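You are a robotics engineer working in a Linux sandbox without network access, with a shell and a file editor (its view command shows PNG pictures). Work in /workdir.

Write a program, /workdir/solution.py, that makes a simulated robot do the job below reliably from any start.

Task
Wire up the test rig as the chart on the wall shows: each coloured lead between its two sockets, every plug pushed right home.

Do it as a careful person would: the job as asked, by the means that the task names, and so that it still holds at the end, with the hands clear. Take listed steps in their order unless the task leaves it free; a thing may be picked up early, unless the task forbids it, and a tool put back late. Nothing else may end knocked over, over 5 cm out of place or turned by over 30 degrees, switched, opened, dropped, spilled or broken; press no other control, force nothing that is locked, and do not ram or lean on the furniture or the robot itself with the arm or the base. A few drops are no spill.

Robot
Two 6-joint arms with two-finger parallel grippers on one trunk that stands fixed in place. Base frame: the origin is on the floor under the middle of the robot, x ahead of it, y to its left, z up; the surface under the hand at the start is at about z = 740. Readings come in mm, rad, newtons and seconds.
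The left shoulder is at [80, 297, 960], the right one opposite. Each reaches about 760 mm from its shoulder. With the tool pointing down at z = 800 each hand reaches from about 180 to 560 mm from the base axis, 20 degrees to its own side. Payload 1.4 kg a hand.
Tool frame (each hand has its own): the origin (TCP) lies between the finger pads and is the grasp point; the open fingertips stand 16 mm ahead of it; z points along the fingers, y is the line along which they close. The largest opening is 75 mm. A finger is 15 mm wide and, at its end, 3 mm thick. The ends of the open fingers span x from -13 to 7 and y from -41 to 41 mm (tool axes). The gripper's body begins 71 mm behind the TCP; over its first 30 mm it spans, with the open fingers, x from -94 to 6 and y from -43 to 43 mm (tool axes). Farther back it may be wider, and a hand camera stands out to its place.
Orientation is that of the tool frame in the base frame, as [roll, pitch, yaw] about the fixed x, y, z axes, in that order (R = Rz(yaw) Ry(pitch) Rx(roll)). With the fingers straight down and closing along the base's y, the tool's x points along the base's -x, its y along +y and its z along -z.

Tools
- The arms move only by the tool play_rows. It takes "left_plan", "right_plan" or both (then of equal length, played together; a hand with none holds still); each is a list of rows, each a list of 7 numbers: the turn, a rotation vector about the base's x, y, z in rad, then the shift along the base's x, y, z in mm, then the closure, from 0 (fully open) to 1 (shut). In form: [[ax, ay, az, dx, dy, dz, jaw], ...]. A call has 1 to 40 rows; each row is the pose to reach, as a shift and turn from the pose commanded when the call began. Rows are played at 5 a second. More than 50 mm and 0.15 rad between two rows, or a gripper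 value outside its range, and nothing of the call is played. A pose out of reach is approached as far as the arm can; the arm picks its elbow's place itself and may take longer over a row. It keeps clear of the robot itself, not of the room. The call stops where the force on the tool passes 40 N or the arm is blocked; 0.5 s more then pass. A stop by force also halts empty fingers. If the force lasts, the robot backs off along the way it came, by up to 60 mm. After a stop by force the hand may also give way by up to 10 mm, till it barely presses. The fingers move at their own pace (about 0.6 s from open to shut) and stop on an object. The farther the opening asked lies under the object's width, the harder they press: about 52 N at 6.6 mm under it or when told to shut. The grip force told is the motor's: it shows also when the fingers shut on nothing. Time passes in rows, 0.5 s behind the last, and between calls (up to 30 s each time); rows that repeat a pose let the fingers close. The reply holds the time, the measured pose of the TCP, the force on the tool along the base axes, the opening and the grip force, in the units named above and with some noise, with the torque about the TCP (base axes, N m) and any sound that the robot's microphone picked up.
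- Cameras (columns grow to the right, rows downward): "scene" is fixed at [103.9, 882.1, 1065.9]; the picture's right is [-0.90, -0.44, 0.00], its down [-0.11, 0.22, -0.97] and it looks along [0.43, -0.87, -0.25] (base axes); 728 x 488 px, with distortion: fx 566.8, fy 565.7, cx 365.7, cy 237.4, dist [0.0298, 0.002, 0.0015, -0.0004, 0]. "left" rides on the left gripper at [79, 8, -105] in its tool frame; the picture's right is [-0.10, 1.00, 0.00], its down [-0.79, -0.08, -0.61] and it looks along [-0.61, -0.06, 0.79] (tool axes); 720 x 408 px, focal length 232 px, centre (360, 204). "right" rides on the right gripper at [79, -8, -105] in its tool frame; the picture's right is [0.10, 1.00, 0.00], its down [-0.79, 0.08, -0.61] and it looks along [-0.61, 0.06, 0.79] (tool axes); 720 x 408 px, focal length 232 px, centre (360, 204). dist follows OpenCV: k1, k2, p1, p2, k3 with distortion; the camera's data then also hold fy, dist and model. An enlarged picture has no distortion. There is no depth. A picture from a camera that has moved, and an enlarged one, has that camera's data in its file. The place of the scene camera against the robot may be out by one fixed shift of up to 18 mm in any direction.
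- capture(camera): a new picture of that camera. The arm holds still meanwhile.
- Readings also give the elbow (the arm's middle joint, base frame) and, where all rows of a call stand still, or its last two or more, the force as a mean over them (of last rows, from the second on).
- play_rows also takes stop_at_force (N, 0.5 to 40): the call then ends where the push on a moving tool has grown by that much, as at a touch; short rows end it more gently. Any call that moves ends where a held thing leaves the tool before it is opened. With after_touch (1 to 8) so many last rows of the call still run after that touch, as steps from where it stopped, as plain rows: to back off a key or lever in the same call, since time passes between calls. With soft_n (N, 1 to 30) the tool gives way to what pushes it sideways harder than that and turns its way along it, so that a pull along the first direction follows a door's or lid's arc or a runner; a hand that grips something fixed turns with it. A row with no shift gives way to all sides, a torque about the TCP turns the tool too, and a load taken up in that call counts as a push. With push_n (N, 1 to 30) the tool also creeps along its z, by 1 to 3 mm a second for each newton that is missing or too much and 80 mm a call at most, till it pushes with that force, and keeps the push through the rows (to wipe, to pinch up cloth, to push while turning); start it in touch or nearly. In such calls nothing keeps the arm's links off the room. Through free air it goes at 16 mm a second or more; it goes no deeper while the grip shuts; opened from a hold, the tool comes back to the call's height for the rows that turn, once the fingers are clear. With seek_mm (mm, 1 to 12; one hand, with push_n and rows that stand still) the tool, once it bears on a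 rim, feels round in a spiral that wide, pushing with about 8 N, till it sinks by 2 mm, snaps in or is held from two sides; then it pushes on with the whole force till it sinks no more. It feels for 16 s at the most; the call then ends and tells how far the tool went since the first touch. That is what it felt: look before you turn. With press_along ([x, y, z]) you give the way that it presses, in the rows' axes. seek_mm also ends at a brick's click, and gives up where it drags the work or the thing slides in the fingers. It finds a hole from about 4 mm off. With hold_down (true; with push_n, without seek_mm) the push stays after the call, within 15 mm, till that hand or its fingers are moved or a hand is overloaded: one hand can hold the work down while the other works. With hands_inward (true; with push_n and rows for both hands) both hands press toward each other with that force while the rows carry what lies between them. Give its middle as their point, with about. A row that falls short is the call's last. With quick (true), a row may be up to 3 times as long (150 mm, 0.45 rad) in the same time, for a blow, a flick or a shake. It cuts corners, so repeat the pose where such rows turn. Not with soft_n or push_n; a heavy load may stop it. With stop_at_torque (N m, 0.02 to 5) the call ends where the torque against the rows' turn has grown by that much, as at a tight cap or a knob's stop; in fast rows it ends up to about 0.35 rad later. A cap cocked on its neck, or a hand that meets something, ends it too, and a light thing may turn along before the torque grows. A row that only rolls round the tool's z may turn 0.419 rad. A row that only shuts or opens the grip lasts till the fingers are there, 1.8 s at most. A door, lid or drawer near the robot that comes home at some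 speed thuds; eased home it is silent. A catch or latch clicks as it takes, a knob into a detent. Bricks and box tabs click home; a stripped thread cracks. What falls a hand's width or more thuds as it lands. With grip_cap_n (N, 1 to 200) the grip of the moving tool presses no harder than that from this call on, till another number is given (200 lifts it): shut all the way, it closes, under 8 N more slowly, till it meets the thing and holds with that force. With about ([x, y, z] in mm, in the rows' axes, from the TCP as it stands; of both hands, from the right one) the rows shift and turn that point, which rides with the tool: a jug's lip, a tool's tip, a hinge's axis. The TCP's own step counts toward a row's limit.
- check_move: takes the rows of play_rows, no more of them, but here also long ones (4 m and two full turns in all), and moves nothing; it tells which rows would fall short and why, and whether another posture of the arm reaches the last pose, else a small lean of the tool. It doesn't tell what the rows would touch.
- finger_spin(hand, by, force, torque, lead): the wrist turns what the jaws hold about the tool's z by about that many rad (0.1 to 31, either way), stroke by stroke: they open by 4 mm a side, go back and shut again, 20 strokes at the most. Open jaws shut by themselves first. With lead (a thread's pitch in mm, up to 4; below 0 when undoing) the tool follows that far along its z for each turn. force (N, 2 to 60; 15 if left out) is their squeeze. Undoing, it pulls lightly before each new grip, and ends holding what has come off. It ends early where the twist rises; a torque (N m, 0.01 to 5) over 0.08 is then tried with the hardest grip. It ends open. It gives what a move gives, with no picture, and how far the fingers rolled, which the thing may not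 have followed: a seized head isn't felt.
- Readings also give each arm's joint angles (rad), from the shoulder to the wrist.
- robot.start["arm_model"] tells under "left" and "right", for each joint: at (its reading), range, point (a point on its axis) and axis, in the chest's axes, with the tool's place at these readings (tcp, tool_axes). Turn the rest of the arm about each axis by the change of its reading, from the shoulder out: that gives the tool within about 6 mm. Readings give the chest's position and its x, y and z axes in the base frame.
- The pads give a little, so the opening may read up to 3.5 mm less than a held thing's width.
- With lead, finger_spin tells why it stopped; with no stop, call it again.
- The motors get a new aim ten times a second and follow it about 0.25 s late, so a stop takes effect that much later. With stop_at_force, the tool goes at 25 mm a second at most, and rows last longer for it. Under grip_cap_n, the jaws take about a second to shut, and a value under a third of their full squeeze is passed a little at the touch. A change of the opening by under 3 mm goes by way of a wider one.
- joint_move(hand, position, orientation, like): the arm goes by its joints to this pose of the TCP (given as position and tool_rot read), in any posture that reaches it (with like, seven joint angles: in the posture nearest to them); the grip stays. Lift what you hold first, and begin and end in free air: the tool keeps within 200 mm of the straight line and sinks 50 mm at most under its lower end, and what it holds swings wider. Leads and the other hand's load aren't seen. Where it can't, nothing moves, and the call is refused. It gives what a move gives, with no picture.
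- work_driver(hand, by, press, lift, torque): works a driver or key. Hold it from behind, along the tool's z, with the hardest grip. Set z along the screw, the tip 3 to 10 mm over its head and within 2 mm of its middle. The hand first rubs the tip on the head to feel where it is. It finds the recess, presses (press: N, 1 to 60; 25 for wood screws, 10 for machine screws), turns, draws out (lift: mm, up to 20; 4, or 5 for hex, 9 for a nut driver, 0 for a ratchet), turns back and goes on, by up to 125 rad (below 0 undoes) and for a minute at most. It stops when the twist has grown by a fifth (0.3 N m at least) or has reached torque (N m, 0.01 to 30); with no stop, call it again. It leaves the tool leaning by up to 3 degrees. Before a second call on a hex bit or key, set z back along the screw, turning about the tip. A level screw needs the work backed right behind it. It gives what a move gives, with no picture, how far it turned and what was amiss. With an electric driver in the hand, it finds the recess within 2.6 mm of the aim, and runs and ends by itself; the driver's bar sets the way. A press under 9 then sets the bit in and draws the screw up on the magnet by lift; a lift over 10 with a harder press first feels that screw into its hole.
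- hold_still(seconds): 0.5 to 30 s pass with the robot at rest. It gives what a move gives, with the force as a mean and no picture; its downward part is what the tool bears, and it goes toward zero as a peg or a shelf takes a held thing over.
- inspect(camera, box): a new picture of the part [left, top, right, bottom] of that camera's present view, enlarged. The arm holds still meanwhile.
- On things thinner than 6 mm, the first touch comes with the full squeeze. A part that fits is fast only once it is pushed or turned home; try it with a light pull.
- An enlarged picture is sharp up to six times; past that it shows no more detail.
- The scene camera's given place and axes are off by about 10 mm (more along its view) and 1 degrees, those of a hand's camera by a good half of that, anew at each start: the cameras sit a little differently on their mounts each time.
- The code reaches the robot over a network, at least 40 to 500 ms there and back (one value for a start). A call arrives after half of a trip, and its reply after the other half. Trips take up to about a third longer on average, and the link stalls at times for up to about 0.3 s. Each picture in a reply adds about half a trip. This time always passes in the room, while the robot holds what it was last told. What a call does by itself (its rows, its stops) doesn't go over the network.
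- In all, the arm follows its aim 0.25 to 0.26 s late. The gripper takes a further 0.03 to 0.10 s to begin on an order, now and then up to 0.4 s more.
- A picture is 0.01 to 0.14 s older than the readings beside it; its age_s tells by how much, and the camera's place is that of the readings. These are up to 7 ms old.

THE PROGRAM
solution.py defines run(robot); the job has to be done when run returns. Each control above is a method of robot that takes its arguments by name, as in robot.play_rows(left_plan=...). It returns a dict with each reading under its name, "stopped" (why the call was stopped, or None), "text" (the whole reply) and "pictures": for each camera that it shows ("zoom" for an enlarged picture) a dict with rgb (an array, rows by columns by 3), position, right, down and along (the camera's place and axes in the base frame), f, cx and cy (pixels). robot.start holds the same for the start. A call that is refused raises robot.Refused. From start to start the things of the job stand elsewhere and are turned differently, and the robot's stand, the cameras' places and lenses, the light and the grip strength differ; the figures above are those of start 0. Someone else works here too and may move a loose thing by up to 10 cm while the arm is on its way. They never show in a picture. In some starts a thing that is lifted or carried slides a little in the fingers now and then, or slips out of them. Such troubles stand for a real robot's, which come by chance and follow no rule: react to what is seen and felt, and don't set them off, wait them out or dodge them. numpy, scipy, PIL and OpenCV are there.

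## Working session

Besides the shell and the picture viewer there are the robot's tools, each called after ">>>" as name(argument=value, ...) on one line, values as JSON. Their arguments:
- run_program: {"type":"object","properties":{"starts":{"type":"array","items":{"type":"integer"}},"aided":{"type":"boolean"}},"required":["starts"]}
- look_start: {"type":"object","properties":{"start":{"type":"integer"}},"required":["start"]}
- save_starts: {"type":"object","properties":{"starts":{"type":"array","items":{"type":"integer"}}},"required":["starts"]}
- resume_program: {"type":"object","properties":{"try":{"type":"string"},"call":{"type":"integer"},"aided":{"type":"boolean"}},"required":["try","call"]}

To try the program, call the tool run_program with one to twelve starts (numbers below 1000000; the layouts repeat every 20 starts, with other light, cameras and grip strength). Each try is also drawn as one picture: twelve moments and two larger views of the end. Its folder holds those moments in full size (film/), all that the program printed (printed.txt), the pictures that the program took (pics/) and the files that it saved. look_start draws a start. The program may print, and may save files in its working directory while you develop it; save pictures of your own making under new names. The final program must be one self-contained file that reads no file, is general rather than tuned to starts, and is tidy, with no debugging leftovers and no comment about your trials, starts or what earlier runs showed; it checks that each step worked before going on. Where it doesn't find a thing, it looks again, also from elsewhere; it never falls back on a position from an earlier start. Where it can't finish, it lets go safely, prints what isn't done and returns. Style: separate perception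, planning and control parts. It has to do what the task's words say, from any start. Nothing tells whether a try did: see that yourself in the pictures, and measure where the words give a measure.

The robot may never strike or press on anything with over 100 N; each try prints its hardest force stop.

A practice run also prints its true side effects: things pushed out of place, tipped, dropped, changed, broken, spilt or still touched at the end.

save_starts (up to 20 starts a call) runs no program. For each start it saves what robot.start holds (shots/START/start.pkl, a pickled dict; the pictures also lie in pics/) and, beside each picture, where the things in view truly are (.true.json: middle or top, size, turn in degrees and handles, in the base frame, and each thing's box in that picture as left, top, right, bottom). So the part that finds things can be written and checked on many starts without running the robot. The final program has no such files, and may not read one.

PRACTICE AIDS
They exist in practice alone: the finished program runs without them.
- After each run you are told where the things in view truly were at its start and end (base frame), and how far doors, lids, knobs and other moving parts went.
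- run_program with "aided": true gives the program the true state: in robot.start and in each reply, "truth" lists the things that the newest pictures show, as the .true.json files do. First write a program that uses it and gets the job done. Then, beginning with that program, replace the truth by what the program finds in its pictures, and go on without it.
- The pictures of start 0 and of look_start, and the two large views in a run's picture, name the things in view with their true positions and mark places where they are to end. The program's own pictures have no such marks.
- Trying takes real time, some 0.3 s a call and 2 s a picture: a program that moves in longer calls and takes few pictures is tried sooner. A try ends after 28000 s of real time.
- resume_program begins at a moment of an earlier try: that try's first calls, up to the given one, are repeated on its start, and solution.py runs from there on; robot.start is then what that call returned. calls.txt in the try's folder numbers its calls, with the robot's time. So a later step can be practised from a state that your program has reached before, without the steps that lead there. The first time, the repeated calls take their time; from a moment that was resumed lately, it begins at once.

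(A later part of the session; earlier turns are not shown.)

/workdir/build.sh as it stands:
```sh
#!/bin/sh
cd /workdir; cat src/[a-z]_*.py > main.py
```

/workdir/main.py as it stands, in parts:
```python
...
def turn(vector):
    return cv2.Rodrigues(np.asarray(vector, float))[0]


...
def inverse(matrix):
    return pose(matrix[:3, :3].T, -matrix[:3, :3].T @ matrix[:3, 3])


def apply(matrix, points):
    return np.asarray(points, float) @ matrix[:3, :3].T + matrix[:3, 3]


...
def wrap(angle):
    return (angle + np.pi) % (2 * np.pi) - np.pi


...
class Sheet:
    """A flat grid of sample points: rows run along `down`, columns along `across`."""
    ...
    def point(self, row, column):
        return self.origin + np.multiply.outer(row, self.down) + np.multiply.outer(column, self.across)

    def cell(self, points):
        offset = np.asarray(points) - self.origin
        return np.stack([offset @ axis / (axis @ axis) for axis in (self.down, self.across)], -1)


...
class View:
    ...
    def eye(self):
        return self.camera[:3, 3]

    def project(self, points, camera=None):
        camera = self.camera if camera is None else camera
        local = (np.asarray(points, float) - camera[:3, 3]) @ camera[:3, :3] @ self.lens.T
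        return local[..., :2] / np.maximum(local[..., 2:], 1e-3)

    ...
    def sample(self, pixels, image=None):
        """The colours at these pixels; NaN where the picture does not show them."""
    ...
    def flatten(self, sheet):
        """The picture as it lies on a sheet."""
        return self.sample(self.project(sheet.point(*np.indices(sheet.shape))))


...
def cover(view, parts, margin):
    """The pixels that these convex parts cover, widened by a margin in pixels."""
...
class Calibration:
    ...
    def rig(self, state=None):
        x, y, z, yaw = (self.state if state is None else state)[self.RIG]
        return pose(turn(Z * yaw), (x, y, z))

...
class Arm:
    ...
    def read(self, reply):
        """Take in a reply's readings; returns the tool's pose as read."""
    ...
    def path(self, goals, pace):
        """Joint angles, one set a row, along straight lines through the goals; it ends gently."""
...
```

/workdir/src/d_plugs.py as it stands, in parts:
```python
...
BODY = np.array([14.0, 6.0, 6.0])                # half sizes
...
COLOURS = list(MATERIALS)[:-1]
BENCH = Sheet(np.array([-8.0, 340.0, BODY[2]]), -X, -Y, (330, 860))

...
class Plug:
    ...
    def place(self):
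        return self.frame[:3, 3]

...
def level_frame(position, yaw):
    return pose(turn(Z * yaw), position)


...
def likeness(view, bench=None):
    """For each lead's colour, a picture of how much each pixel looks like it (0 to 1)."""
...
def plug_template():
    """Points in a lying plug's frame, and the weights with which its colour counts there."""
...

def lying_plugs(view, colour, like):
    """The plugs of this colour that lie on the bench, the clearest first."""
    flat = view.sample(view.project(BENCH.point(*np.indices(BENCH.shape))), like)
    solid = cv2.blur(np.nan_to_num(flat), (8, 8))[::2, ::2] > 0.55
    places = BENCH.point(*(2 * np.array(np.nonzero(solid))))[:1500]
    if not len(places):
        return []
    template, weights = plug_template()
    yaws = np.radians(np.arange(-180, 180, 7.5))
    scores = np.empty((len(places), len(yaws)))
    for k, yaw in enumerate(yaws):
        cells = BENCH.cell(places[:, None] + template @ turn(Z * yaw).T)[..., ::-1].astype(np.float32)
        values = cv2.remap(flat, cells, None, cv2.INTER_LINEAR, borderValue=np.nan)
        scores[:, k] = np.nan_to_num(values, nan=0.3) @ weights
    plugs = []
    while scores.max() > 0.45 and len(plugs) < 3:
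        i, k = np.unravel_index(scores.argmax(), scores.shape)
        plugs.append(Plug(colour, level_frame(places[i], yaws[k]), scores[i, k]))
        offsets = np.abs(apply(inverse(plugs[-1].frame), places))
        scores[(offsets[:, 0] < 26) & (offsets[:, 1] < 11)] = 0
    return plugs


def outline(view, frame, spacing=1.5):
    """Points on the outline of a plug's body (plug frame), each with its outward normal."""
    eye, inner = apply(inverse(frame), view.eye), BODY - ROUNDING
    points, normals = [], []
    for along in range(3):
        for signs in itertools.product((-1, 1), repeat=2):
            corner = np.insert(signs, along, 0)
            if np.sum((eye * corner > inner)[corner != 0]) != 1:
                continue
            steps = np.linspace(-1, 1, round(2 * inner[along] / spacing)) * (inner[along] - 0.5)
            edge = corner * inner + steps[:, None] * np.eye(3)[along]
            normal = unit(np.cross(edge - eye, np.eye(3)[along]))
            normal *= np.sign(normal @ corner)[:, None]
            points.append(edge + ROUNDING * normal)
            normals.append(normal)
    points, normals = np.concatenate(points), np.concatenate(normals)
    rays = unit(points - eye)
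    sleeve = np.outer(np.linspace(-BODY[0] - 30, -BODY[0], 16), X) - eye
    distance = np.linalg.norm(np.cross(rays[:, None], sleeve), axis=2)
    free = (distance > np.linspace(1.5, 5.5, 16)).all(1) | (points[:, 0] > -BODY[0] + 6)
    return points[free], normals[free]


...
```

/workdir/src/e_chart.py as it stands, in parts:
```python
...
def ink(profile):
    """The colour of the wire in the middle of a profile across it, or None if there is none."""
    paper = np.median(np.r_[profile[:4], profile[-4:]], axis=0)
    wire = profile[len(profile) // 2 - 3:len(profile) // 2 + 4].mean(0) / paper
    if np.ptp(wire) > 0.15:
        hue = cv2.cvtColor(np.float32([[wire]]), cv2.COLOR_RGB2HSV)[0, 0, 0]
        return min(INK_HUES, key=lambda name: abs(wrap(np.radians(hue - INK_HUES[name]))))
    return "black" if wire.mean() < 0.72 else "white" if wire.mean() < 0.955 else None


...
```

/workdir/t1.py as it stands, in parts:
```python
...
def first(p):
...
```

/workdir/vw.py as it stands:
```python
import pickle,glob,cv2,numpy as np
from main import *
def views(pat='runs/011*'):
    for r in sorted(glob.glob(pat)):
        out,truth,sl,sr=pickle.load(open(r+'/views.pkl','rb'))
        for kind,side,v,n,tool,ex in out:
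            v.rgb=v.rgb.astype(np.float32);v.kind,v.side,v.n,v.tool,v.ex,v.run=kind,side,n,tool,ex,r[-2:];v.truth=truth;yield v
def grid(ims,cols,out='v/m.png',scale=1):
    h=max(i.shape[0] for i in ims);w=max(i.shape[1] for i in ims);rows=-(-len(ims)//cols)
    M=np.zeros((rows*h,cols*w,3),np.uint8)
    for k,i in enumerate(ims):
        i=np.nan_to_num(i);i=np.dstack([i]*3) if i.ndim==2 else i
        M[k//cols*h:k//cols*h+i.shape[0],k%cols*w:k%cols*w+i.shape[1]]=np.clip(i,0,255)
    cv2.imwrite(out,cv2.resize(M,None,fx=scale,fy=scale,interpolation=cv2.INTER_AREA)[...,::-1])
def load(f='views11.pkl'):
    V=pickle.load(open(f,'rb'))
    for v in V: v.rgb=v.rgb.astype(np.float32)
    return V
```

```bash
cd /workdir && sed -i 's/np.ptp(wire) > 0.15/np.ptp(wire) > 0.1/' src/e_chart.py && python - <<'EOF'
import pickle,glob,numpy as np
np.set_printoptions(precision=2,suppress=True,linewidth=200)
for r in sorted(glob.glob('runs/011*')):
    log=pickle.load(open(r+'/log.pkl','rb'))
    for e in log[1:]:
        x=e['r']
        if e['name']=='play_rows':
            extra=[l for l in x['text'].split('\n') if not l.startswith(('left_','right_','chest','time_s','truth'))]
            if x['stopped'] or len(' '.join(extra))>60: print(r[-2:],e['n'],x['stopped'],' '.join(extra)[:330],np.array(x['left_position']),np.array(x['left_joint angles']))
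print(log[5]['r']['text'][:900])
EOF
```

```text
21 1 None left joints allow a turn about the tool's z of: [2.269, -2.094] [298.3 279.9 948.8] [0.07 0.05 0.   1.9  1.2  1.57 0.07]
21 3 None left joints allow a turn about the tool's z of: [2.269, -1.92] [399.  240.2 926. ] [ 0.26 -0.26  0.    2.53 -0.06  1.78  0.15]
21 5 None left joints allow a turn about the tool's z of: [2.443, -1.745] [372.  208.5 892.5] [ 0.33 -0.05  0.    2.29  0.36  1.74  0.29]
21 7 None left joints allow a turn about the tool's z of: [1.745, -2.443] [460.5 411.1 858.1] [-0.31  0.28  0.    2.11  0.1   1.4  -0.25]
21 9 None left joints allow a turn about the tool's z of: [2.269, -1.92] [461.  221.1 824.9] [ 0.24  0.34  0.    2.2  -0.05  1.73  0.2 ]
21 11 None left joints allow a turn about the tool's z of: [1.92, -2.269] [365.1 367.2 935.7] [-0.19  0.23  0.    1.74  1.07  1.58 -0.18]
21 13 None left joints allow a turn about the tool's z of: [2.443, -1.745] [370.1 204.7 936.6] [0.28 0.25 0.   1.7  1.07 1.61 0.3 ]
21 15 None left joints allow a turn about the tool's z of: [2.618, -1.571] [404.9  27.3 811.4] [ 0.76  0.47  0.    2.09 -0.08  1.93  0.46]
21 18 None left joints allow a turn about the tool's z of: [2.618, -1.571] [438.3 152.5 806.8] [ 0.47  0.39  0.    2.25 -0.15  1.93  0.45]
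21 21 None left joints allow a turn about the tool's z of: [2.094, -1.92] [481.2 311.7 815.2] [-0.    0.38  0.    2.24 -0.23  1.66  0.09]
21 24 None left joints allow a turn about the tool's z of: [2.094, -2.094] [398.2 311.3 948.7] [-0.03 -0.22  0.    2.28  0.33  1.58 -0.01]
21 25 None left joints allow a turn about the tool's z of: [2.094, -1.92] [ 435.5  196.3 1108.9] [ 0.46 -0.41  0.    2.31 -0.21  2.06  0.08]
21 28 None left joints allow a turn about the tool's z of: [1.92, -2.443] [307.4 355.  949.9] [-0.2  -0.12  0.    2.04  0.98  1.56 -0.18]
21 29 None right joints allow a turn about the tool's z of: [2.094, -2.269] [307.4 355.3 950.1] [-0.2  -0.12  0.    2.04  0.99  1.56 -0.18]
21 31 None right joints allow a turn about the tool's z of: [1.92, -2.269] [307.7 355.5 950.4] [-0.2  -0.12  0.    2.04  0.99  1.56 -0.18]
21 33 None right joints allow a turn about the tool's z of: [1.571, -2.618] [307.8 355.7 950.7] [-0.2  -0.12  0.    2.04  0.99  1.56 -0.18]
21 35 None right joints allow a turn about the tool's z of: [1.222, -2.793] [308.1 355.9 951. ] [-0.2  -0.12  0.    2.04  0.99  1.56 -0.18]
21 37 None right joints allow a turn about the tool's z of: [1.571, -2.618] [308.3 356.1 951.2] [-0.2  -0.12  0.    2.04  0.99  1.56 -0.18]
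21 39 None right joints allow a turn about the tool's z of: [1.396, -2.793] [308.5 356.3 951.3] [-0.2  -0.12  0.    2.03  0.99  1.56 -0.18]
23 1 None left joints allow a turn about the tool's z of: [2.269, -2.094] [301.5 278.5 948.3] [0.07 0.07 0.   1.88 1.2  1.56 0.07]
23 3 None left joints allow a turn about the tool's z of: [2.269, -1.92] [396.6 242.4 926. ] [ 0.25 -0.27  0.    2.54 -0.05  1.78  0.14]
23 5 None left joints allow a turn about the tool's z of: [2.443, -1.745] [372.1 209.9 891.2] [ 0.34 -0.05  0.    2.29  0.35  1.75  0.29]
23 7 None left joints allow a turn about the tool's z of: [2.094, -2.094] [462.2 300.8 857.5] [-0.    0.23  0.    2.19  0.05  1.56 -0.02]
23 9 None left joints allow a turn about the tool's z of: [2.443, -1.571] [452.1 116.1 820.3] [0.51 0.44 0.   2.07 0.01 1.85 0.39]
23 11 None left joints allow a turn about the tool's z of: [2.269, -2.094] [371.8 264.1 931. ] [0.12 0.23 0.   1.76 1.04 1.59 0.08]
23 13 None left joints allow a turn about the tool's z of: [2.618, -1.571] [357.7 107.3 944.3] [0.54 0.37 0.   1.51 1.16 1.62 0.51]
23 15 None left hand out of reach, approached as far as the arm can: row 7 (row 7: the arm would meet the other arm; short by 21.0 mm and 0.07 rad) left joints allow a turn about the tool's z of: [0.0, -1.571] [403.   11.8 848. ] [0.74 0.49 0.   1.8  0.36 1.81 0.47]
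23 18 None left joints allow a turn about the tool's z of: [2.793, -1.396] [454.6 135.1 853.6] [0.45 0.41 0.   1.9  0.36 1.87 0.62]
23 21 None left joints allow a turn about the tool's z of: [2.094, -2.094] [471.2 271.5 856.5] [0.07 0.31 0.   2.04 0.21 1.58 0.07]
23 24 None left joints allow a turn about the tool's z of: [2.269, -2.094] [375.1 302.2 987.6] [-0.01 -0.21  0.    2.05  0.7   1.59  0.06]
23 25 None left joints allow a turn about the tool's z of: [2.269, -1.745] [ 409.5  138.  1151.4] [ 0.67 -0.32  0.    1.93  0.28  2.23  0.3 ]
23 28 None left joints allow a turn about the tool's z of: [1.92, -2.443] [280.2 385.6 991.3] [-0.32 -0.05  0.    1.82  1.29  1.57 -0.25]
23 29 None right joints allow a turn about the tool's z of: [2.094, -2.269] [279.9 385.7 991.2] [-0.32 -0.05  0.    1.82  1.29  1.57 -0.25]
23 31 None right joints allow a turn about the tool's z of: [1.92, -2.269] [279.8 385.7 990.9] [-0.32 -0.05  0.    1.82  1.29  1.57 -0.25]
23 33 None right joints allow a turn about the tool's z of: [1.571, -2.618] [279.6 385.8 990.8] [-0.32 -0.05  0.    1.82  1.29  1.57 -0.25]
23 35 None right joints allow a turn about the tool's z of: [1.396, -2.793] [279.4 385.9 990.6] [-0.33 -0.05  0.    1.82  1.29  1.57 -0.25]
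23 37 None right joints allow a turn about the tool's z of: [1.745, -2.269] [279.3 386.  990.5] [-0.33 -0.05  0.    1.83  1.29  1.57 -0.25]
23 39 None right joints allow a turn about the tool's z of: [1.745, -2.443] [279.2 386.2 990.4] [-0.33 -0.05  0.    1.83  1.29  1.57 -0.25]
23 41 None right joints allow a turn about the tool's z of: [1.396, -2.793] [279.1 386.4 990.4] [-0.33 -0.05  0.    1.83  1.29  1.58 -0.25]
23 43 None right joints allow a turn about the tool's z of: [1.047, -2.967] [278.9 386.4 990.2] [-0.33 -0.05  0.    1.83  1.29  1.58 -0.25]
23 46 None right joints allow a turn about the tool's z of: [1.396, -2.793] [278.7 386.5 990. ] [-0.33 -0.05  0.    1.83  1.29  1.58 -0.25]
23 47 None right joints allow a turn about the tool's z of: [2.443, -1.92] [278.7 386.3 990. ] [-0.33 -0.05  0.    1.83  1.29  1.58 -0.25]
26 1 None left joints allow a turn about the tool's z of: [2.269, -2.094] [300.7 278.2 948.5] [0.07 0.06 0.   1.89 1.19 1.56 0.07]
26 3 None left joints allow a turn about the tool's z of: [2.269, -1.92] [396.1 242.2 923.4] [ 0.26 -0.26  0.    2.54 -0.06  1.78  0.15]
26 5 None left joints allow a turn about the tool's z of: [2.443, -1.745] [373.4 210.1 892.5] [ 0.33 -0.05  0.    2.29  0.36  1.75  0.29]
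26 7 None left joints allow a turn about the tool's z of: [1.745, -2.269] [459.1 410.2 857.2] [-0.34  0.29  0.    2.11  0.11  1.35 -0.21]
26 9 None left joints allow a turn about the tool's z of: [2.269, -1.745] [459.9 225.9 815.9] [ 0.19  0.36  0.    2.2  -0.06  1.64  0.2 ]
26 11 None left joints allow a turn about the tool's z of: [1.92, -2.269] [366.2 370.  934.3] [-0.23  0.24  0.    1.72  1.08  1.52 -0.15]
26 13 None left joints allow a turn about the tool's z of: [2.443, -1.745] [369.6 202.4 933.2] [0.26 0.26 0.   1.71 1.06 1.56 0.33]
26 15 None left joints allow a turn about the tool's z of: [2.618, -1.571] [362.1  92.5 805.2] [ 0.68  0.27  0.    2.42 -0.21  1.86  0.47]
26 18 None left joints allow a turn about the tool's z of: [2.269, -1.92] [493.  159.9 809. ] [ 0.33  0.5   0.    2.08 -0.16  1.65  0.18]
26 21 None left joints allow a turn about the tool's z of: [2.094, -2.094] [478.6 325.8 803.7] [-0.09  0.41  0.    2.24 -0.23  1.51  0.03]
26 24 None left joints allow a turn about the tool's z of: [2.094, -2.094] [400.3 325.7 949. ] [-0.12 -0.19  0.    2.25  0.35  1.47 -0.02]
26 25 None left joints allow a turn about the tool's z of: [2.094, -1.92] [ 438.   193.7 1106.8] [ 0.43 -0.41  0.    2.3  -0.19  1.98  0.12]
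26 28 None left joints allow a turn about the tool's z of: [1.92, -2.269] [312.4 347.3 949.3] [-0.2  -0.09  0.    2.02  0.99  1.5  -0.14]
26 29 None right joints allow a turn about the tool's z of: [2.094, -2.269] [312.5 347.4 949.6] [-0.2  -0.09  0.    2.02  0.99  1.5  -0.14]
26 31 None right joints allow a turn about the tool's z of: [1.92, -2.269] [312.7 347.4 950.1] [-0.2  -0.09  0.    2.01  0.99  1.5  -0.14]
26 33 None right joints allow a turn about the tool's z of: [1.571, -2.618] [312.9 347.6 950.3] [-0.21 -0.09  0.    2.01  0.99  1.5  -0.14]
26 35 None right joints allow a turn about the tool's z of: [1.222, -2.793] [313.2 347.8 950.6] [-0.21 -0.09  0.    2.01  0.99  1.5  -0.14]
26 37 None right joints allow a turn about the tool's z of: [1.571, -2.618] [313.5 348.1 950.7] [-0.21 -0.09  0.    2.01  0.99  1.5  -0.14]
26 39 None right joints allow a turn about the tool's z of: [1.396, -2.618] [313.6 348.2 950.8] [-0.21 -0.09  0.    2.01  1.    1.5  -0.14]
27 1 None left joints allow a turn about the tool's z of: [2.269, -2.094] [301.  279.5 948.8] [0.07 0.07 0.   1.88 1.2  1.57 0.07]
27 3 None left joints allow a turn about the tool's z of: [2.269, -1.92] [397.4 240.4 925.8] [ 0.25 -0.27  0.    2.54 -0.06  1.77  0.14]
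27 5 None left joints allow a turn about the tool's z of: [2.443, -1.745] [369.5 210.  889.4] [ 0.34 -0.04  0.    2.29  0.36  1.75  0.28]
27 7 None left joints allow a turn about the tool's z of: [1.92, -2.269] [457.  359.2 854.6] [-0.16  0.25  0.    2.15  0.1   1.5  -0.14]
27 9 None left joints allow a turn about the tool's z of: [2.443, -1.745] [456.6 178.9 814.1] [0.35 0.41 0.   2.12 0.01 1.78 0.27]
27 11 None left joints allow a turn about the tool's z of: [2.094, -2.269] [365.9 318.7 933.6] [-0.05  0.21  0.    1.76  1.06  1.58 -0.06]
27 13 None left joints allow a turn about the tool's z of: [2.618, -1.571] [369.1 153.  936.3] [0.42 0.33 0.   1.6  1.1  1.63 0.41]
27 15 None left joints allow a turn about the tool's z of: [2.618, -1.396] [472.6 -27.2 808.4] [0.77 0.79 0.   1.53 0.25 2.05 0.61]
27 18 None left joints allow a turn about the tool's z of: [2.269, -1.92] [417.7 124.3 806.4] [ 0.51  0.36  0.    2.31 -0.22  1.74  0.17]
27 21 None left joints allow a turn about the tool's z of: [2.269, -1.92] [461.9 249.5 807.6] [ 0.16  0.36  0.    2.3  -0.24  1.7   0.13]
27 24 None left joints allow a turn about the tool's z of: [2.269, -1.92] [397.6 251.  946.6] [ 0.2  -0.18  0.    2.24  0.37  1.71  0.14]
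27 25 None left joints allow a turn about the tool's z of: [2.094, -1.92] [ 433.4  146.4 1099.8] [ 0.63 -0.3   0.    2.24 -0.19  2.2   0.09]
27 28 None left joints allow a turn about the tool's z of: [1.92, -2.443] [308.6 359.5 952.8] [-0.21 -0.1   0.    2.01  1.01  1.55 -0.21]
27 29 None right joints allow a turn about the tool's z of: [2.094, -2.269] [308.7 359.8 953. ] [-0.21 -0.1   0.    2.01  1.01  1.55 -0.21]
27 31 None right joints allow a turn about the tool's z of: [1.92, -2.269] [309.  360.  953.3] [-0.22 -0.1   0.    2.01  1.01  1.55 -0.21]
27 33 None right joints allow a turn about the tool's z of: [1.571, -2.618] [309.  360.1 953.5] [-0.22 -0.1   0.    2.01  1.01  1.55 -0.21]
27 35 None right joints allow a turn about the tool's z of: [1.222, -2.793] [309.3 360.3 953.7] [-0.22 -0.1   0.    2.    1.01  1.55 -0.21]
27 37 None right joints allow a turn about the tool's z of: [1.571, -2.443] [309.5 360.5 954. ] [-0.22 -0.09  0.    2.    1.01  1.55 -0.21]
27 39 None right joints allow a turn about the tool's z of: [1.571, -2.618] [309.7 360.6 954.3] [-0.22 -0.09  0.    2.    1.01  1.55 -0.21]
27 41 None right joints allow a turn about the tool's z of: [1.222, -2.967] [309.8 360.8 954.5] [-0.22 -0.09  0.    2.    1.01  1.55 -0.21]
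27 43 None right joints allow a turn about the tool's z of: [1.396, -2.793] [310.  360.9 954.7] [-0.22 -0.09  0.    2.    1.01  1.55 -0.21]
27 46 None right joints allow a turn about the tool's z of: [1.222, -2.967] [310.1 361.1 954.8] [-0.22 -0.09  0.    2.    1.01  1.55 -0.21]
27 47 None right joints allow a turn about the tool's z of: [2.269, -2.094] [310.5 361.3 955. ] [-0.22 -0.09  0.    2.    1.01  1.55 -0.21]
28 1 None left joints allow a turn about the tool's z of: [2.269, -2.094] [298.7 280.7 949.1] [0.07 0.05 0.   1.89 1.2  1.58 0.07]
28 3 None left joints allow a turn about the tool's z of: [2.269, -1.92] [399.2 239.8 925.8] [ 0.25 -0.26  0.    2.53 -0.06  1.77  0.15]
28 5 None left joints allow a turn about the tool's z of: [2.443, -1.745] [371.3 207.3 891.8] [ 0.34 -0.05  0.    2.29  0.35  1.75  0.29]
28 7 None left joints allow a turn about the tool's z of: [1.92, -2.094] [456.7 362.8 857.5] [-0.21  0.24  0.    2.18  0.06  1.42 -0.08]
28 9 None left joints allow a turn about the tool's z of: [2.443, -1.745] [461.  175.  812.9] [ 0.32  0.41  0.    2.14 -0.04  1.71  0.34]
28 11 None left joints allow a turn about the tool's z of: [2.094, -2.094] [371.5 320.  935.6] [-0.1   0.22  0.    1.75  1.05  1.51 -0.01]
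28 13 None left joints allow a turn about the tool's z of: [2.618, -1.571] [366.4 151.7 934.8] [0.39 0.31 0.   1.64 1.08 1.56 0.48]
28 15 None left joints allow a turn about the tool's z of: [2.967, -1.222] [463.2 -34.4 807.3] [0.78 0.77 0.   1.56 0.26 2.02 0.79]
28 18 None left joints allow a turn about the tool's z of: [2.443, -1.745] [412.  107.9 799.8] [ 0.53  0.38  0.    2.31 -0.25  1.73  0.33]
28 21 None left joints allow a turn about the tool's z of: [1.92, -2.094] [470.2 256.  812.9] [ 0.04  0.37  0.    2.27 -0.23  1.4  -0.07]
28 24 None left joints allow a turn about the tool's z of: [2.269, -1.92] [399.8 254.9 948.9] [ 0.13 -0.2   0.    2.27  0.33  1.62  0.19]
28 25 None left joints allow a turn about the tool's z of: [2.094, -1.745] [ 435.6  142.3 1104. ] [ 0.6  -0.31  0.    2.24 -0.21  2.13  0.18]
28 28 None left joints allow a turn about the tool's z of: [2.094, -2.269] [313.8 343.3 953. ] [-0.2  -0.1   0.    2.02  0.99  1.49 -0.11]
28 29 None right joints allow a turn about the tool's z of: [2.094, -2.269] [313.9 343.5 953.2] [-0.2  -0.1   0.    2.01  0.99  1.49 -0.11]
28 31 None right joints allow a turn about the tool's z of: [1.92, -2.269] [314.3 343.7 953.5] [-0.2  -0.1   0.    2.01  0.99  1.49 -0.11]
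28 33 None right joints allow a turn about the tool's z of: [1.571, -2.618] [314.5 343.8 953.6] [-0.2  -0.1   0.    2.01  0.99  1.49 -0.11]
28 35 None right joints allow a turn about the tool's z of: [1.396, -2.793] [314.7 343.9 953.9] [-0.2  -0.1   0.    2.01  0.99  1.49 -0.11]
28 37 None right joints allow a turn about the tool's z of: [1.745, -2.443] [315.  344.1 954.1] [-0.2  -0.1   0.    2.01  0.99  1.49 -0.11]
28 39 None right joints allow a turn about the tool's z of: [1.571, -2.618] [315.1 344.1 954. ] [-0.2  -0.1   0.    2.01  0.99  1.49 -0.11]
28 41 None right joints allow a turn about the tool's z of: [1.222, -2.967] [315.3 344.2 954.2] [-0.2  -0.1   0.    2.01  0.99  1.49 -0.11]
28 43 None right joints allow a turn about the tool's z of: [1.571, -2.618] [315.5 344.4 954.3] [-0.2  -0.1   0.    2.01  0.99  1.49 -0.11]
28 46 None right joints allow a turn about the tool's z of: [1.396, -2.793] [315.8 344.5 954.6] [-0.2  -0.1   0.    2.    1.    1.49 -0.11]
28 47 None right joints allow a turn about the tool's z of: [2.443, -1.92] [315.9 344.6 954.7] [-0.2  -0.1   0.    2.    1.    1.49 -0.11]
31 1 None left joints allow a turn about the tool's z of: [2.269, -2.094] [299.7 280.4 947.2] [0.07 0.06 0.   1.89 1.19 1.57 0.07]
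31 3 None left joints allow a turn about the tool's z of: [2.269, -1.92] [399.  240.2 927.6] [ 0.26 -0.26  0.    2.52 -0.05  1.78  0.15]
31 5 None left joints allow a turn about the tool's z of: [2.443, -1.745] [330.7 199.2 931.5] [0.3  0.3  0.   1.68 1.23 1.55 0.3 ]
31 7 None left joints allow a turn about the tool's z of: [2.443, -1.745] [370.2 210.1 890.9] [ 0.34 -0.05  0.    2.29  0.37  1.75  0.29]
31 9 None left joints allow a turn about the tool's z of: [2.094, -2.094] [409.9 308.2 834.4] [-0.04  0.18  0.    2.3   0.13  1.54 -0.01]
31 11 None left joints allow a turn about the tool's z of: [2.618, -1.571] [413.6 139.5 799.1] [0.49 0.43 0.   2.1  0.15 1.84 0.43]
31 13 None left joints allow a turn about the tool's z of: [2.269, -1.92] [322.5 271.5 935.4] [0.09 0.18 0.   1.81 1.18 1.58 0.12]
31 15 None left joints allow a turn about the tool's z of: [2.793, -1.396] [321.4 120.5 933.3] [0.55 0.37 0.   1.57 1.25 1.61 0.57]
31 17 None left joints allow a turn about the tool's z of: [2.618, -1.396] [330.4 -16.1 786.4] [0.97 0.55 0.   2.   0.14 1.98 0.58]
31 20 None left joints allow a turn about the tool's z of: [2.618, -1.571] [417.8  77.9 787.5] [0.65 0.54 0.   2.02 0.07 1.94 0.49]
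31 23 None left joints allow a turn about the tool's z of: [2.269, -2.094] [378.4 209.1 790.4] [ 0.3   0.24  0.    2.5  -0.18  1.64  0.1 ]
31 26 None left joints allow a turn about the tool's z of: [2.443, -1.745] [352.7 211.1 928.4] [ 0.38 -0.18  0.    2.25  0.52  1.82  0.32]
31 27 None left joints allow a turn about the tool's z of: [2.269, -1.92] [ 409.6  102.2 1074.7] [ 0.8  -0.21  0.    2.17 -0.06  2.37  0.18]
31 30 None left joints allow a turn about the tool's z of: [1.92, -2.443] [278.7 346.6 951.9] [-0.2  -0.09  0.    2.01  1.14  1.54 -0.17]
31 31 None right joints allow a turn about the tool's z of: [2.094, -2.269] [278.3 346.7 952.3] [-0.2  -0.09  0.    2.01  1.14  1.54 -0.17]
31 33 None right joints allow a turn about the tool's z of: [1.92, -2.269] [278.5 346.9 952.7] [-0.2  -0.09  0.    2.01  1.14  1.54 -0.17]
31 35 None right joints allow a turn about the tool's z of: [1.571, -2.618] [278.7 347.  952.9] [-0.2  -0.09  0.    2.01  1.14  1.54 -0.17]
31 37 None right joints allow a turn about the tool's z of: [1.396, -2.793] [279.  347.2 953.1] [-0.2  -0.09  0.    2.01  1.14  1.54 -0.17]
31 39 None right joints allow a turn about the tool's z of: [1.92, -2.269] [279.5 347.2 953.3] [-0.2  -0.09  0.    2.01  1.14  1.54 -0.18]
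31 41 None right joints allow a turn about the tool's z of: [1.745, -2.443] [279.7 347.4 953.5] [-0.2  -0.09  0.    2.    1.14  1.54 -0.18]
31 43 None right joints allow a turn about the tool's z of: [1.222, -2.967] [279.9 347.5 953.7] [-0.2  -0.09  0.    2.    1.14  1.54 -0.18]
31 45 None right joints allow a turn about the tool's z of: [0.873, -3.316] [280.2 347.8 953.8] [-0.2  -0.09  0.    2.    1.14  1.54 -0.18]
31 48 None right joints allow a turn about the tool's z of: [1.222, -2.793] [280.4 347.9 953.9] [-0.2  -0.09  0.    2.    1.14  1.54 -0.18]
31 49 None right joints allow a turn about the tool's z of: [2.443, -1.92] [280.6 348.  954.1] [-0.2  -0.09  0.    2.    1.14  1.54 -0.18]
33 1 None left joints allow a turn about the tool's z of: [2.269, -2.094] [299.4 279.3 946.6] [0.07 0.06 0.   1.9  1.19 1.57 0.07]
33 3 None left joints allow a turn about the tool's z of: [2.269, -1.92] [398.3 241.2 928.4] [ 0.25 -0.27  0.    2.52 -0.04  1.78  0.15]
33 5 None left joints allow a turn about the tool's z of: [2.443, -1.745] [332.4 197.8 930.5] [0.3  0.31 0.   1.68 1.22 1.55 0.3 ]
33 7 None left joints allow a turn about the tool's z of: [2.443, -1.745] [371.1 210.  891. ] [ 0.34 -0.05  0.    2.29  0.36  1.75  0.28]
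33 9 None left joints allow a turn about the tool's z of: [1.92, -2.269] [464.1 357.1 865.4] [-0.17  0.22  0.    2.18  0.04  1.44 -0.17]
33 11 None left joints allow a turn about the tool's z of: [2.443, -1.745] [453.1 163.4 828.8] [ 0.38  0.34  0.    2.19 -0.07  1.77  0.28]
33 13 None left joints allow a turn about the tool's z of: [1.92, -2.269] [374.9 318.7 938.1] [-0.05  0.2   0.    1.76  1.03  1.57 -0.09]
33 15 None left joints allow a turn about the tool's z of: [2.618, -1.571] [357.9 156.5 945.2] [0.41 0.26 0.   1.65 1.09 1.59 0.38]
33 17 None left hand out of reach, approached as far as the arm can: row 6 (row 6: the arm would meet the other arm; short by 15.0 mm and 0.052 rad) left joints allow a turn about the tool's z of: [0.0, -1.396] [403.7  35.8 864.1] [0.71 0.44 0.   1.78 0.48 1.86 0.66]
33 20 None left joints allow a turn about the tool's z of: [2.443, -1.745] [386.4 183.9 848.1] [0.38 0.17 0.   2.22 0.28 1.72 0.28]
33 23 None left joints allow a turn about the tool's z of: [1.92, -2.269] [436.8 326.1 865.6] [-0.08  0.2   0.    2.13  0.27  1.51 -0.12]
33 26 None left joints allow a turn about the tool's z of: [1.745, -2.618] [371.4 392.6 998.3] [-0.33 -0.13  0.    1.93  0.81  1.41 -0.35]
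33 27 None left joints allow a turn about the tool's z of: [2.094, -1.92] [ 396.4  208.8 1150. ] [ 0.42 -0.47  0.    1.99  0.39  1.93  0.1 ]
33 30 None left joints allow a turn about the tool's z of: [1.571, -2.618] [ 284.2  415.4 1002.4] [-0.41  0.    0.    1.72  1.33  1.56 -0.41]
33 31 None right joints allow a turn about the tool's z of: [2.094, -2.269] [ 283.9  415.5 1002.1] [-0.41  0.    0.    1.73  1.33  1.56 -0.41]
33 33 None right joints allow a turn about the tool's z of: [1.92, -2.269] [ 283.6  415.4 1001.7] [-0.41  0.    0.    1.73  1.33  1.56 -0.41]
33 35 None right joints allow a turn about the tool's z of: [1.571, -2.618] [ 283.4  415.5 1001.4] [-0.41  0.    0.    1.73  1.33  1.56 -0.41]
33 37 None right joints allow a turn about the tool's z of: [1.396, -2.793] [ 283.1  415.5 1001. ] [-0.41  0.    0.    1.73  1.33  1.56 -0.41]
33 39 None right joints allow a turn about the tool's z of: [1.745, -2.443] [ 282.8  415.5 1000.7] [-0.41  0.    0.    1.73  1.33  1.56 -0.41]
33 41 None right joints allow a turn about the tool's z of: [1.571, -2.618] [ 282.6  415.4 1000.6] [-0.41  0.    0.    1.73  1.33  1.56 -0.41]
33 43 None right joints allow a turn about the tool's z of: [1.222, -2.967] [ 282.4  415.5 1000.4] [-0.41  0.    0.    1.73  1.33  1.56 -0.42]
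33 45 None right joints allow a turn about the tool's z of: [1.396, -2.618] [ 282.1  415.5 1000.1] [-0.41  0.    0.    1.73  1.33  1.56 -0.42]
33 48 None right joints allow a turn about the tool's z of: [1.222, -2.793] [281.8 415.6 999.7] [-0.41  0.01  0.    1.73  1.33  1.56 -0.42]
33 49 None right joints allow a turn about the tool's z of: [2.443, -1.92] [281.7 415.6 999.5] [-0.41  0.01  0.    1.73  1.33  1.56 -0.42]
34 1 None left joints allow a turn about the tool's z of: [2.269, -2.094] [299.2 278.8 949.6] [0.08 0.06 0.   1.89 1.2  1.57 0.07]
34 3 None left joints allow a turn about the tool's z of: [2.269, -1.92] [398.3 241.8 924.2] [ 0.25 -0.26  0.    2.53 -0.06  1.77  0.15]
34 5 None left joints allow a turn about the tool's z of: [2.443, -1.745] [371.7 208.3 893.5] [ 0.34 -0.05  0.    2.29  0.36  1.75  0.29]
34 7 None left joints allow a turn about the tool's z of: [1.745, -2.443] [469.2 404.  858.1] [-0.3   0.32  0.    2.06  0.14  1.38 -0.29]
34 9 None left joints allow a turn about the tool's z of: [2.269, -1.92] [465.6 212.9 820.7] [ 0.23  0.37  0.    2.17 -0.05  1.66  0.14]
34 11 None left joints allow a turn about the tool's z of: [1.745, -2.443] [378.4 366.7 936.7] [-0.17  0.29  0.    1.66  1.1   1.57 -0.24]
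34 13 None left joints allow a turn about the tool's z of: [2.443, -1.745] [367.5 200.1 936.6] [0.3  0.27 0.   1.67 1.09 1.61 0.23]
34 15 None left joints allow a turn about the tool's z of: [2.618, -1.396] [453.3  14.9 811.8] [0.72 0.62 0.   1.83 0.06 1.97 0.53]
34 18 None left joints allow a turn about the tool's z of: [2.443, -1.745] [424.5 172.3 802.8] [ 0.42  0.35  0.    2.32 -0.18  1.87  0.38]
34 21 None left joints allow a turn about the tool's z of: [1.745, -2.443] [473.2 334.4 810.8] [-0.15  0.39  0.    2.23 -0.16  1.33 -0.3 ]
34 24 None left joints allow a turn about the tool's z of: [1.92, -2.269] [403.3 338.6 948.5] [-0.15 -0.17  0.    2.23  0.36  1.44 -0.19]
34 25 None left joints allow a turn about the tool's z of: [2.094, -1.92] [ 430.3  186.7 1106.5] [ 0.46 -0.43  0.    2.31 -0.17  1.97  0.04]
34 28 None left joints allow a turn about the tool's z of: [1.92, -2.443] [310.2 354.4 954.7] [-0.2  -0.1   0.    2.01  1.01  1.53 -0.21]
34 29 None right joints allow a turn about the tool's z of: [2.094, -2.269] [310.2 354.6 954.9] [-0.2  -0.1   0.    2.01  1.01  1.53 -0.21]
34 31 None right joints allow a turn about the tool's z of: [1.92, -2.269] [310.5 354.8 955.2] [-0.2  -0.1   0.    2.01  1.01  1.53 -0.21]
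34 33 None right joints allow a turn about the tool's z of: [1.571, -2.618] [310.8 355.2 955.3] [-0.2  -0.1   0.    2.    1.01  1.53 -0.21]
34 35 None right joints allow a turn about the tool's z of: [1.222, -2.967] [311.1 355.5 955.6] [-0.21 -0.1   0.    2.    1.01  1.53 -0.21]
34 37 None right joints allow a turn about the tool's z of: [1.396, -2.618] [311.3 355.7 955.8] [-0.21 -0.1   0.    2.    1.01  1.54 -0.21]
34 39 None right joints allow a turn about the tool's z of: [1.396, -2.793] [311.4 355.9 956. ] [-0.21 -0.1   0.    2.    1.01  1.54 -0.21]
time_s: 8.3
left_position: [371.7, 208.3, 893.5]
left_tool_rot: [-3.14, 0.574, 3.141]
left_contact_force: [-3.2, 2.3, -0.7]
left_ft_torque: [0.06, -0.08, -0.01]
left_grip_width: 75.0
left_gripper_force: 0.0
left_joint angles: [0.34, -0.054, 0.0, 2.288, 0.361, 1.751, 0.288]
left_elbow: [64.9, 298.1, 1224.1]
right_position: [303.7, -383.9, 985.5]
right_tool_rot: [-3.134, -0.026, 3.129]
right_contact_force: [0.0, -0.3, 0.0]
right_ft_torque: [0.03, -0.02, -0.01]
right_grip_width: 75.0
right_gripper_force: 0.2
right_joint angles: [-0.278, 0.127, 0.0, 1.676, 1.365, 1.585, -0.265]
right_elbow: [111.1, -315.0, 1221.9]
left joints allow a turn about the tool's z of: [2.443, -1.745]
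chest position: [0.1, -0.0, 960.1]
chest axes: [[1.0, 0.0, 0.0], [0.0, 1.0, 0.0], [0.0, 0.0, 1.0]]
```

```bash
cd /workdir && python - <<'EOF'
import json,glob
t=json.load(open(glob.glob('shots/0/*scene*.true.json')[0] if glob.glob('shots/0/*scene*.true.json') else glob.glob('shots/0/pics/*scene*.true.json')[0]))
print(str(t)[:700])
EOF
python - <<'EOF'
import sys;sys.path.insert(0,'/workdir')
from vw import *
V=load()
b=[v for v in V if v.kind=='bench']
sh=Sheet(np.array([20.,480,0]),-2*X,-2*Y,(260,580))
grid([v.flatten(sh) for v in b[:9]],3,'/workdir/v/m.png',0.85)
print([(v.run,v.rig[:2,3].round().tolist()) for v in b[:9]])
EOF
```

```text
{'time_s': 0.0, 'things': [{'name': 'green test lead', 'centre': [389.0, 486.0, 742.0], 'corners': [[343.0, 539.0, 742.0], [322.0, 517.0, 742.0], [447.0, 420.0, 746.0], [471.0, 455.0, 746.0]], 'top_z': 746.0, 'box': [234, 368, 330, 464]}, {'name': 'green test plug', 'centre': [492.0, 441.0, 746.0], 'size': [12.0, 12.0, 52.0], 'yaw': -125.0, 'tilt': 90, 'foot_top_z': [740.0, 752.0], 'box': [221, 360, 238, 382]}, {'name': 'green test plug', 'centre': [468.0, 406.0, 746.0], 'size': [12.0, 12.0, 52.0], 'yaw': -125.0, 'tilt': 90, 'foot_top_z': [740.0, 752.0], 'box': [257, 351, 275, 373]}, {'name': 'red test lead', 'centre': [312.0, 343.0, 742.0], 'corners': [[251.0, 377.0, 742.0], [238.0, 348.0, 
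[('21', [534.0, 236.0]), ('21', [534.0, 236.0]), ('21', [540.0, 238.0]), ('23', [532.0, 138.0]), ('23', [532.0, 137.0]), ('23', [538.0, 137.0]), ('23', [539.0, 138.0]), ('26', [541.0, 247.0]), ('26', [541.0, 247.0])]
```

View /workdir/v/m.png

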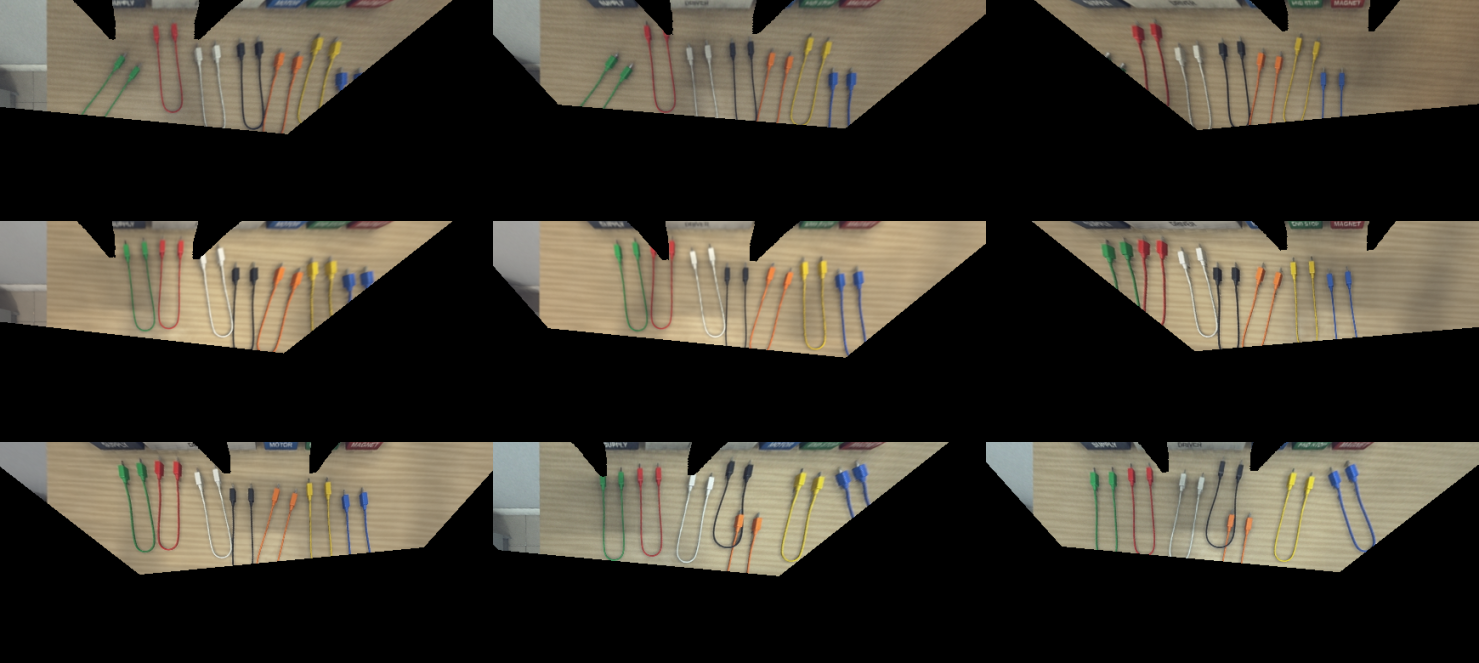

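```bash
cd /workdir && python - <<'EOF'
s=open('src/d_plugs.py').read()
a=s.index('def lying_plugs(');b=s.index('def outline(')
s=s[:a]+'''def plug_parts(frame):
    """The body and the sleeve of a plug, as convex parts."""
    corners = np.array(list(itertools.product((-1, 1), repeat=3)))
    return [apply(frame, corners * BODY), apply(frame, corners * (8, 4, 4) - X * (BODY[0] + 6))]


def shows_bench(view, points):
    """Which of these points on the bench the picture shows from steeply enough."""
    steep = np.linalg.norm(points - view.eye, axis=-1) < 3.2 * view.eye[2]
    return steep & np.isfinite(view.sample(view.project(points))[..., 0])


def lying_plugs(view, colour, like):
    """The plugs of this colour that lie on the bench, the clearest first."""
    template, weights = plug_template()
    yaws = np.radians(np.arange(-180, 180, 7.5))
    points = BENCH.point(*np.indices(BENCH.shape))
    pixels, shown = view.project(points), shows_bench(view, points)
    plugs = []
    while len(plugs) < 2:
        flat = np.where(shown, view.sample(pixels, like), np.float32(np.nan))
        solid = cv2.blur(np.nan_to_num(flat), (8, 8))[::2, ::2]
        places = points[::2, ::2][solid > max(0.55, np.sort(solid, None)[-3000])]
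        if not len(places):
            break
        scores = np.empty((len(places), len(yaws)))
        for k, yaw in enumerate(yaws):
            cells = BENCH.cell(places[:, None] + template @ turn(Z * yaw).T)[..., ::-1].astype(np.float32)
            values = cv2.remap(flat, cells, None, cv2.INTER_LINEAR, borderValue=np.nan)
            scores[:, k] = np.where(np.isnan(values), 0.4, values) @ weights
        i, k = np.unravel_index(scores.argmax(), scores.shape)
        if scores[i, k] < 0.5:
            break
        plugs.append(Plug(colour, level_frame(places[i], yaws[k]), scores[i, k]))
        like = np.where(cover(view, plug_parts(plugs[-1].frame), view.lens[0, 0] / 200), np.float32(0), like)
    return plugs


'''+s[b:]
s=s.replace("BENCH = Sheet(np.array([-8.0, 340.0, BODY[2]]), -X, -Y, (330, 860))","BENCH = Sheet(np.array([-8.0, 360.0, BODY[2]]), -X, -Y, (340, 920))")
open('src/d_plugs.py','w').write(s)
EOF
./build.sh; cat > t6.py <<'EOF'
from vw import *
import time,main
def draw(v,im,fr,col=(255,0,255)):
    pts,_=outline(v,fr)
    for p in v.project(apply(fr,pts)): cv2.circle(im,tuple(int(round(x*16)) for x in p),8,col,-1,8,4)
    a,b=v.project(apply(fr,[[14,0,0],[27,0,0]]));cv2.circle(im,tuple(int(round(x)) for x in b),2,(0,255,255),-1)
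if __name__=='__main__':
  V=load();good=[];t0=time.time();n=0
  for v in V:
    if v.kind not in('bench','close'): continue
    lk=likeness(v);s='';n+=1
    for c in COLOURS:
        tr=[(apply(inverse(v.rig),t['centre']),np.radians(t['yaw']+90)) for t in v.truth if t['name'].startswith(c)]
        for p in lying_plugs(v,c,lk[c]):
            if not tr: continue
            e,y=min(tr,key=lambda t:np.linalg.norm(t[0]-p.place));d=np.linalg.norm((e-p.place)[:2]);a=np.degrees(wrap(p.yaw-y))
            if d>20 or abs(a)>25: s+=f'{c} {p.place[:2].round()} {p.score:.2f} d{d:.0f} a{a:.0f} | '
            else: good.append(p.score)
    if s: print(v.run,v.kind,v.side[0],v.eye.round(),s)
  print(len(good),np.percentile(good,[1,5,25,50]),(time.time()-t0)/n)
EOF
python t6.py
```

```text
21 close l [-260. -171.   94.] white [ -14. -102.] 0.56 d110 a-104 | 
21 close l [-234.  -85.   88.] red [-66.  68.] 0.89 d25 a-164 | red [-68. 108.] 0.79 d23 a-6 | 
21 close l [-192.   64.   96.] black [-94. -80.] 0.63 d10 a-42 | 
23 bench l [-261.  132.  288.] white [-80.   6.] 0.79 d25 a-2 | 
23 close l [-253.  -86.  156.] green [-56. 138.] 0.90 d22 a-158 | 
23 close l [-210.  -18.  160.] orange [-102. -170.] 0.64 d13 a-30 | 
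23 close l [-196.  139.  162.] black [-100. -112.] 0.56 d10 a105 | 
23 close r [-258. -181.   89.] white [-78. -36.] 0.75 d25 a-152 | white [-80.   6.] 0.59 d19 a-130 | 
26 close l [-303. -111.   86.] white [-90.  18.] 0.73 d25 a4 | black [ -70. -112.] 0.74 d25 a-170 | black [-64. -72.] 0.71 d27 a-163 | 
26 close l [-194.   88.   84.] green [-80. 218.] 0.91 d20 a-158 | black [ -66. -104.] 0.74 d27 a167 | 
27 close l [-210. -202.   98.] white [-50.  16.] 0.72 d8 a42 | 
27 close l [-260.  -21.   98.] orange [ -78. -170.] 0.86 d16 a158 | 
27 close r [-212. -220.   85.] white [-90.   4.] 0.51 d23 a-40 | black [-122.  -72.] 0.78 d14 a46 | 
28 close l [-220. -212.   91.] white [-80. -14.] 0.82 d21 a25 | black [-120.  -68.] 0.78 d13 a28 | black [-130. -110.] 0.74 d12 a28 | 
28 close l [-266.  -36.   84.] red [-82.  74.] 0.91 d22 a-158 | orange [ -82. -154.] 0.88 d20 a154 | orange [ -84. -192.] 0.78 d25 a12 | 
28 close l [-208.  111.   95.] orange [ -84. -144.] 0.60 d29 a27 | 
28 close r [-222. -218.   88.] white [-98.  14.] 0.56 d25 a-27 | black [-134.  -70.] 0.79 d20 a-152 | 
31 bench l [-268.  138.  301.] green [-50. 256.] 0.75 d17 a-170 | red [-86.  62.] 0.66 d24 a-3 | red [-76. 104.] 0.64 d26 a4 | white [-102.  -30.] 0.90 d29 a-8 | white [-110.   10.] 0.89 d26 a-8 | black [ -50. -112.] 0.78 d28 a-4 | black [-48. -70.] 0.74 d27 a-4 | orange [-122. -136.] 0.92 d28 a-6 | orange [-136. -176.] 0.91 d26 a-6 | 
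31 bench l [-273.  -23.  300.] green [-56. 216.] 0.86 d23 a2 | green [-44. 256.] 0.85 d23 a2 | red [-76. 104.] 0.84 d26 a4 | red [-90.  62.] 0.69 d20 a-168 | white [-100.  -28.] 0.87 d31 a-0 | white [-106.   14.] 0.87 d30 a-0 | black [ -50. -112.] 0.61 d28 a-4 | black [-48. -70.] 0.60 d27 a-4 | orange [-134. -176.] 0.93 d28 a-6 | orange [-124. -134.] 0.89 d25 a2 | 
31 close l [-311. -125.   95.] red [-92.  56.] 0.56 d19 a-130 | white [-92. -24.] 0.91 d39 a7 | white [-98.  20.] 0.89 d39 a15 | black [-62. -70.] 0.75 d13 a-168 | black [ -62. -112.] 0.71 d16 a-168 | orange [-116. -136.] 0.93 d33 a2 | orange [-126. -178.] 0.90 d35 a2 | 
31 close l [-227.  -56.   95.] red [-82.  64.] 0.92 d29 a12 | red [-86. 104.] 0.89 d17 a-153 | white [-104.   16.] 0.89 d33 a7 | white [-98. -28.] 0.87 d33 a-0 | black [ -44. -114.] 0.86 d34 a-4 | black [-42. -70.] 0.83 d33 a-4 | orange [-120. -138.] 0.92 d29 a-6 | orange [-132. -178.] 0.92 d29 a-6 | 
31 close l [-259.   99.  100.] green [-64. 216.] 0.93 d16 a-156 | red [-74. 104.] 0.89 d29 a4 | red [-80.  60.] 0.84 d31 a-3 | white [-104.   10.] 0.85 d33 a-16 | white [-98. -34.] 0.82 d33 a-16 | black [-44. -72.] 0.85 d31 a-11 | black [ -64. -108.] 0.79 d15 a169 | orange [-130. -126.] 0.84 d22 a9 | orange [-142. -164.] 0.81 d24 a9 | 
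31 bench r [-265. -336.  288.] green [-44. 252.] 0.73 d14 a-118 | 
31 close r [-269. -149.   93.] black [-62. -70.] 0.84 d23 a-168 | 
33 bench l [-265.  139.  292.] green [-98. 202.] 0.90 d28 a-1 | green [-118.  166.] 0.88 d27 a-1 | red [-76.  76.] 0.78 d27 a-1 | red [-76. 118.] 0.76 d26 a-1 | white [-70.  28.] 0.90 d23 a-0 | white [-68. -14.] 0.88 d27 a-8 | black [-114. -112.] 0.88 d28 a-1 | black [-116.  -70.] 0.87 d28 a-1 | orange [-112. -162.] 0.83 d29 a-5 | orange [-110. -204.] 0.82 d30 a-5 | 
33 bench l [-277.  -13.  300.] green [-118.  164.] 0.87 d27 a-1 | green [-98. 202.] 0.87 d28 a-1 | red [-76. 118.] 0.86 d26 a-1 | red [-76.  78.] 0.71 d28 a7 | white [-64. -12.] 0.91 d23 a-0 | white [-70.  30.] 0.89 d23 a-0 | black [-114. -112.] 0.80 d28 a-1 | black [-114.  -70.] 0.80 d26 a-1 | orange [-112. -162.] 0.91 d29 a-5 | orange [-108. -204.] 0.88 d28 a-5 | 
33 close l [-255. -132.  168.] green [-112.  162.] 0.75 d20 a-91 | green [-88. 208.] 0.53 d20 a-84 | red [-74.  78.] 0.93 d25 a7 | red [-74. 120.] 0.91 d24 a7 | white [-68.  32.] 0.89 d21 a7 | white [-62. -10.] 0.89 d21 a7 | black [-112.  -70.] 0.90 d24 a-1 | black [-112. -112.] 0.88 d25 a-1 | orange [-108. -162.] 0.93 d24 a-5 | orange [-106. -204.] 0.91 d26 a-5 | 
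33 close l [-277.   16.  158.] green [-118.  166.] 0.93 d27 a7 | green [-100.  200.] 0.88 d29 a-1 | red [-72. 120.] 0.93 d22 a7 | red [-72.  78.] 0.91 d23 a7 | white [-68.  30.] 0.89 d20 a-0 | black [-116.  -70.] 0.90 d28 a-1 | black [-112. -114.] 0.90 d25 a-9 | orange [-110. -162.] 0.89 d26 a-5 | orange [-108. -202.] 0.82 d28 a-5 | 
33 close l [-232.  147.  169.] green [-116.  164.] 0.96 d25 a-1 | green [-98. 202.] 0.96 d27 a-1 | red [-74.  76.] 0.95 d25 a-1 | red [-74. 118.] 0.93 d24 a-1 | white [-70.  28.] 0.89 d22 a-8 | white [-64. -16.] 0.88 d22 a-8 | black [-116.  -70.] 0.91 d28 a-1 | black [-114. -114.] 0.85 d27 a-9 | orange [-110. -156.] 0.73 d28 a123 | 
33 bench r [-273. -344.  283.] green [-96. 198.] 0.72 d12 a-61 | 
33 close r [-238. -225.   78.] white [-130.  -34.] 0.53 d76 a-0 | black [-128.  -76.] 0.86 d24 a-158 | 
34 bench l [-259.  137.  297.] white [-62.  28.] 0.69 d28 a-164 | 
34 close l [-222. -198.   89.] white [-72. -20.] 0.82 d23 a-164 | white [-54.  10.] 0.68 d23 a-14 | 
34 close l [-253.  -62.   86.] green [-150.  132.] 0.87 d14 a-126 | red [-82.  86.] 0.90 d25 a-155 | red [-76. 120.] 0.76 d28 a-20 | white [-46.  18.] 0.74 d15 a-134 | orange [-100. -172.] 0.90 d27 a165 | orange [ -98. -210.] 0.84 d25 a7 | 
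34 close l [-202.  130.   93.] black [-124.  -64.] 0.81 d27 a152 | black [-118. -100.] 0.81 d25 a136 | 
349 [0.66669116 0.72032971 0.81496445 0.86331129] 0.782752275466919
```

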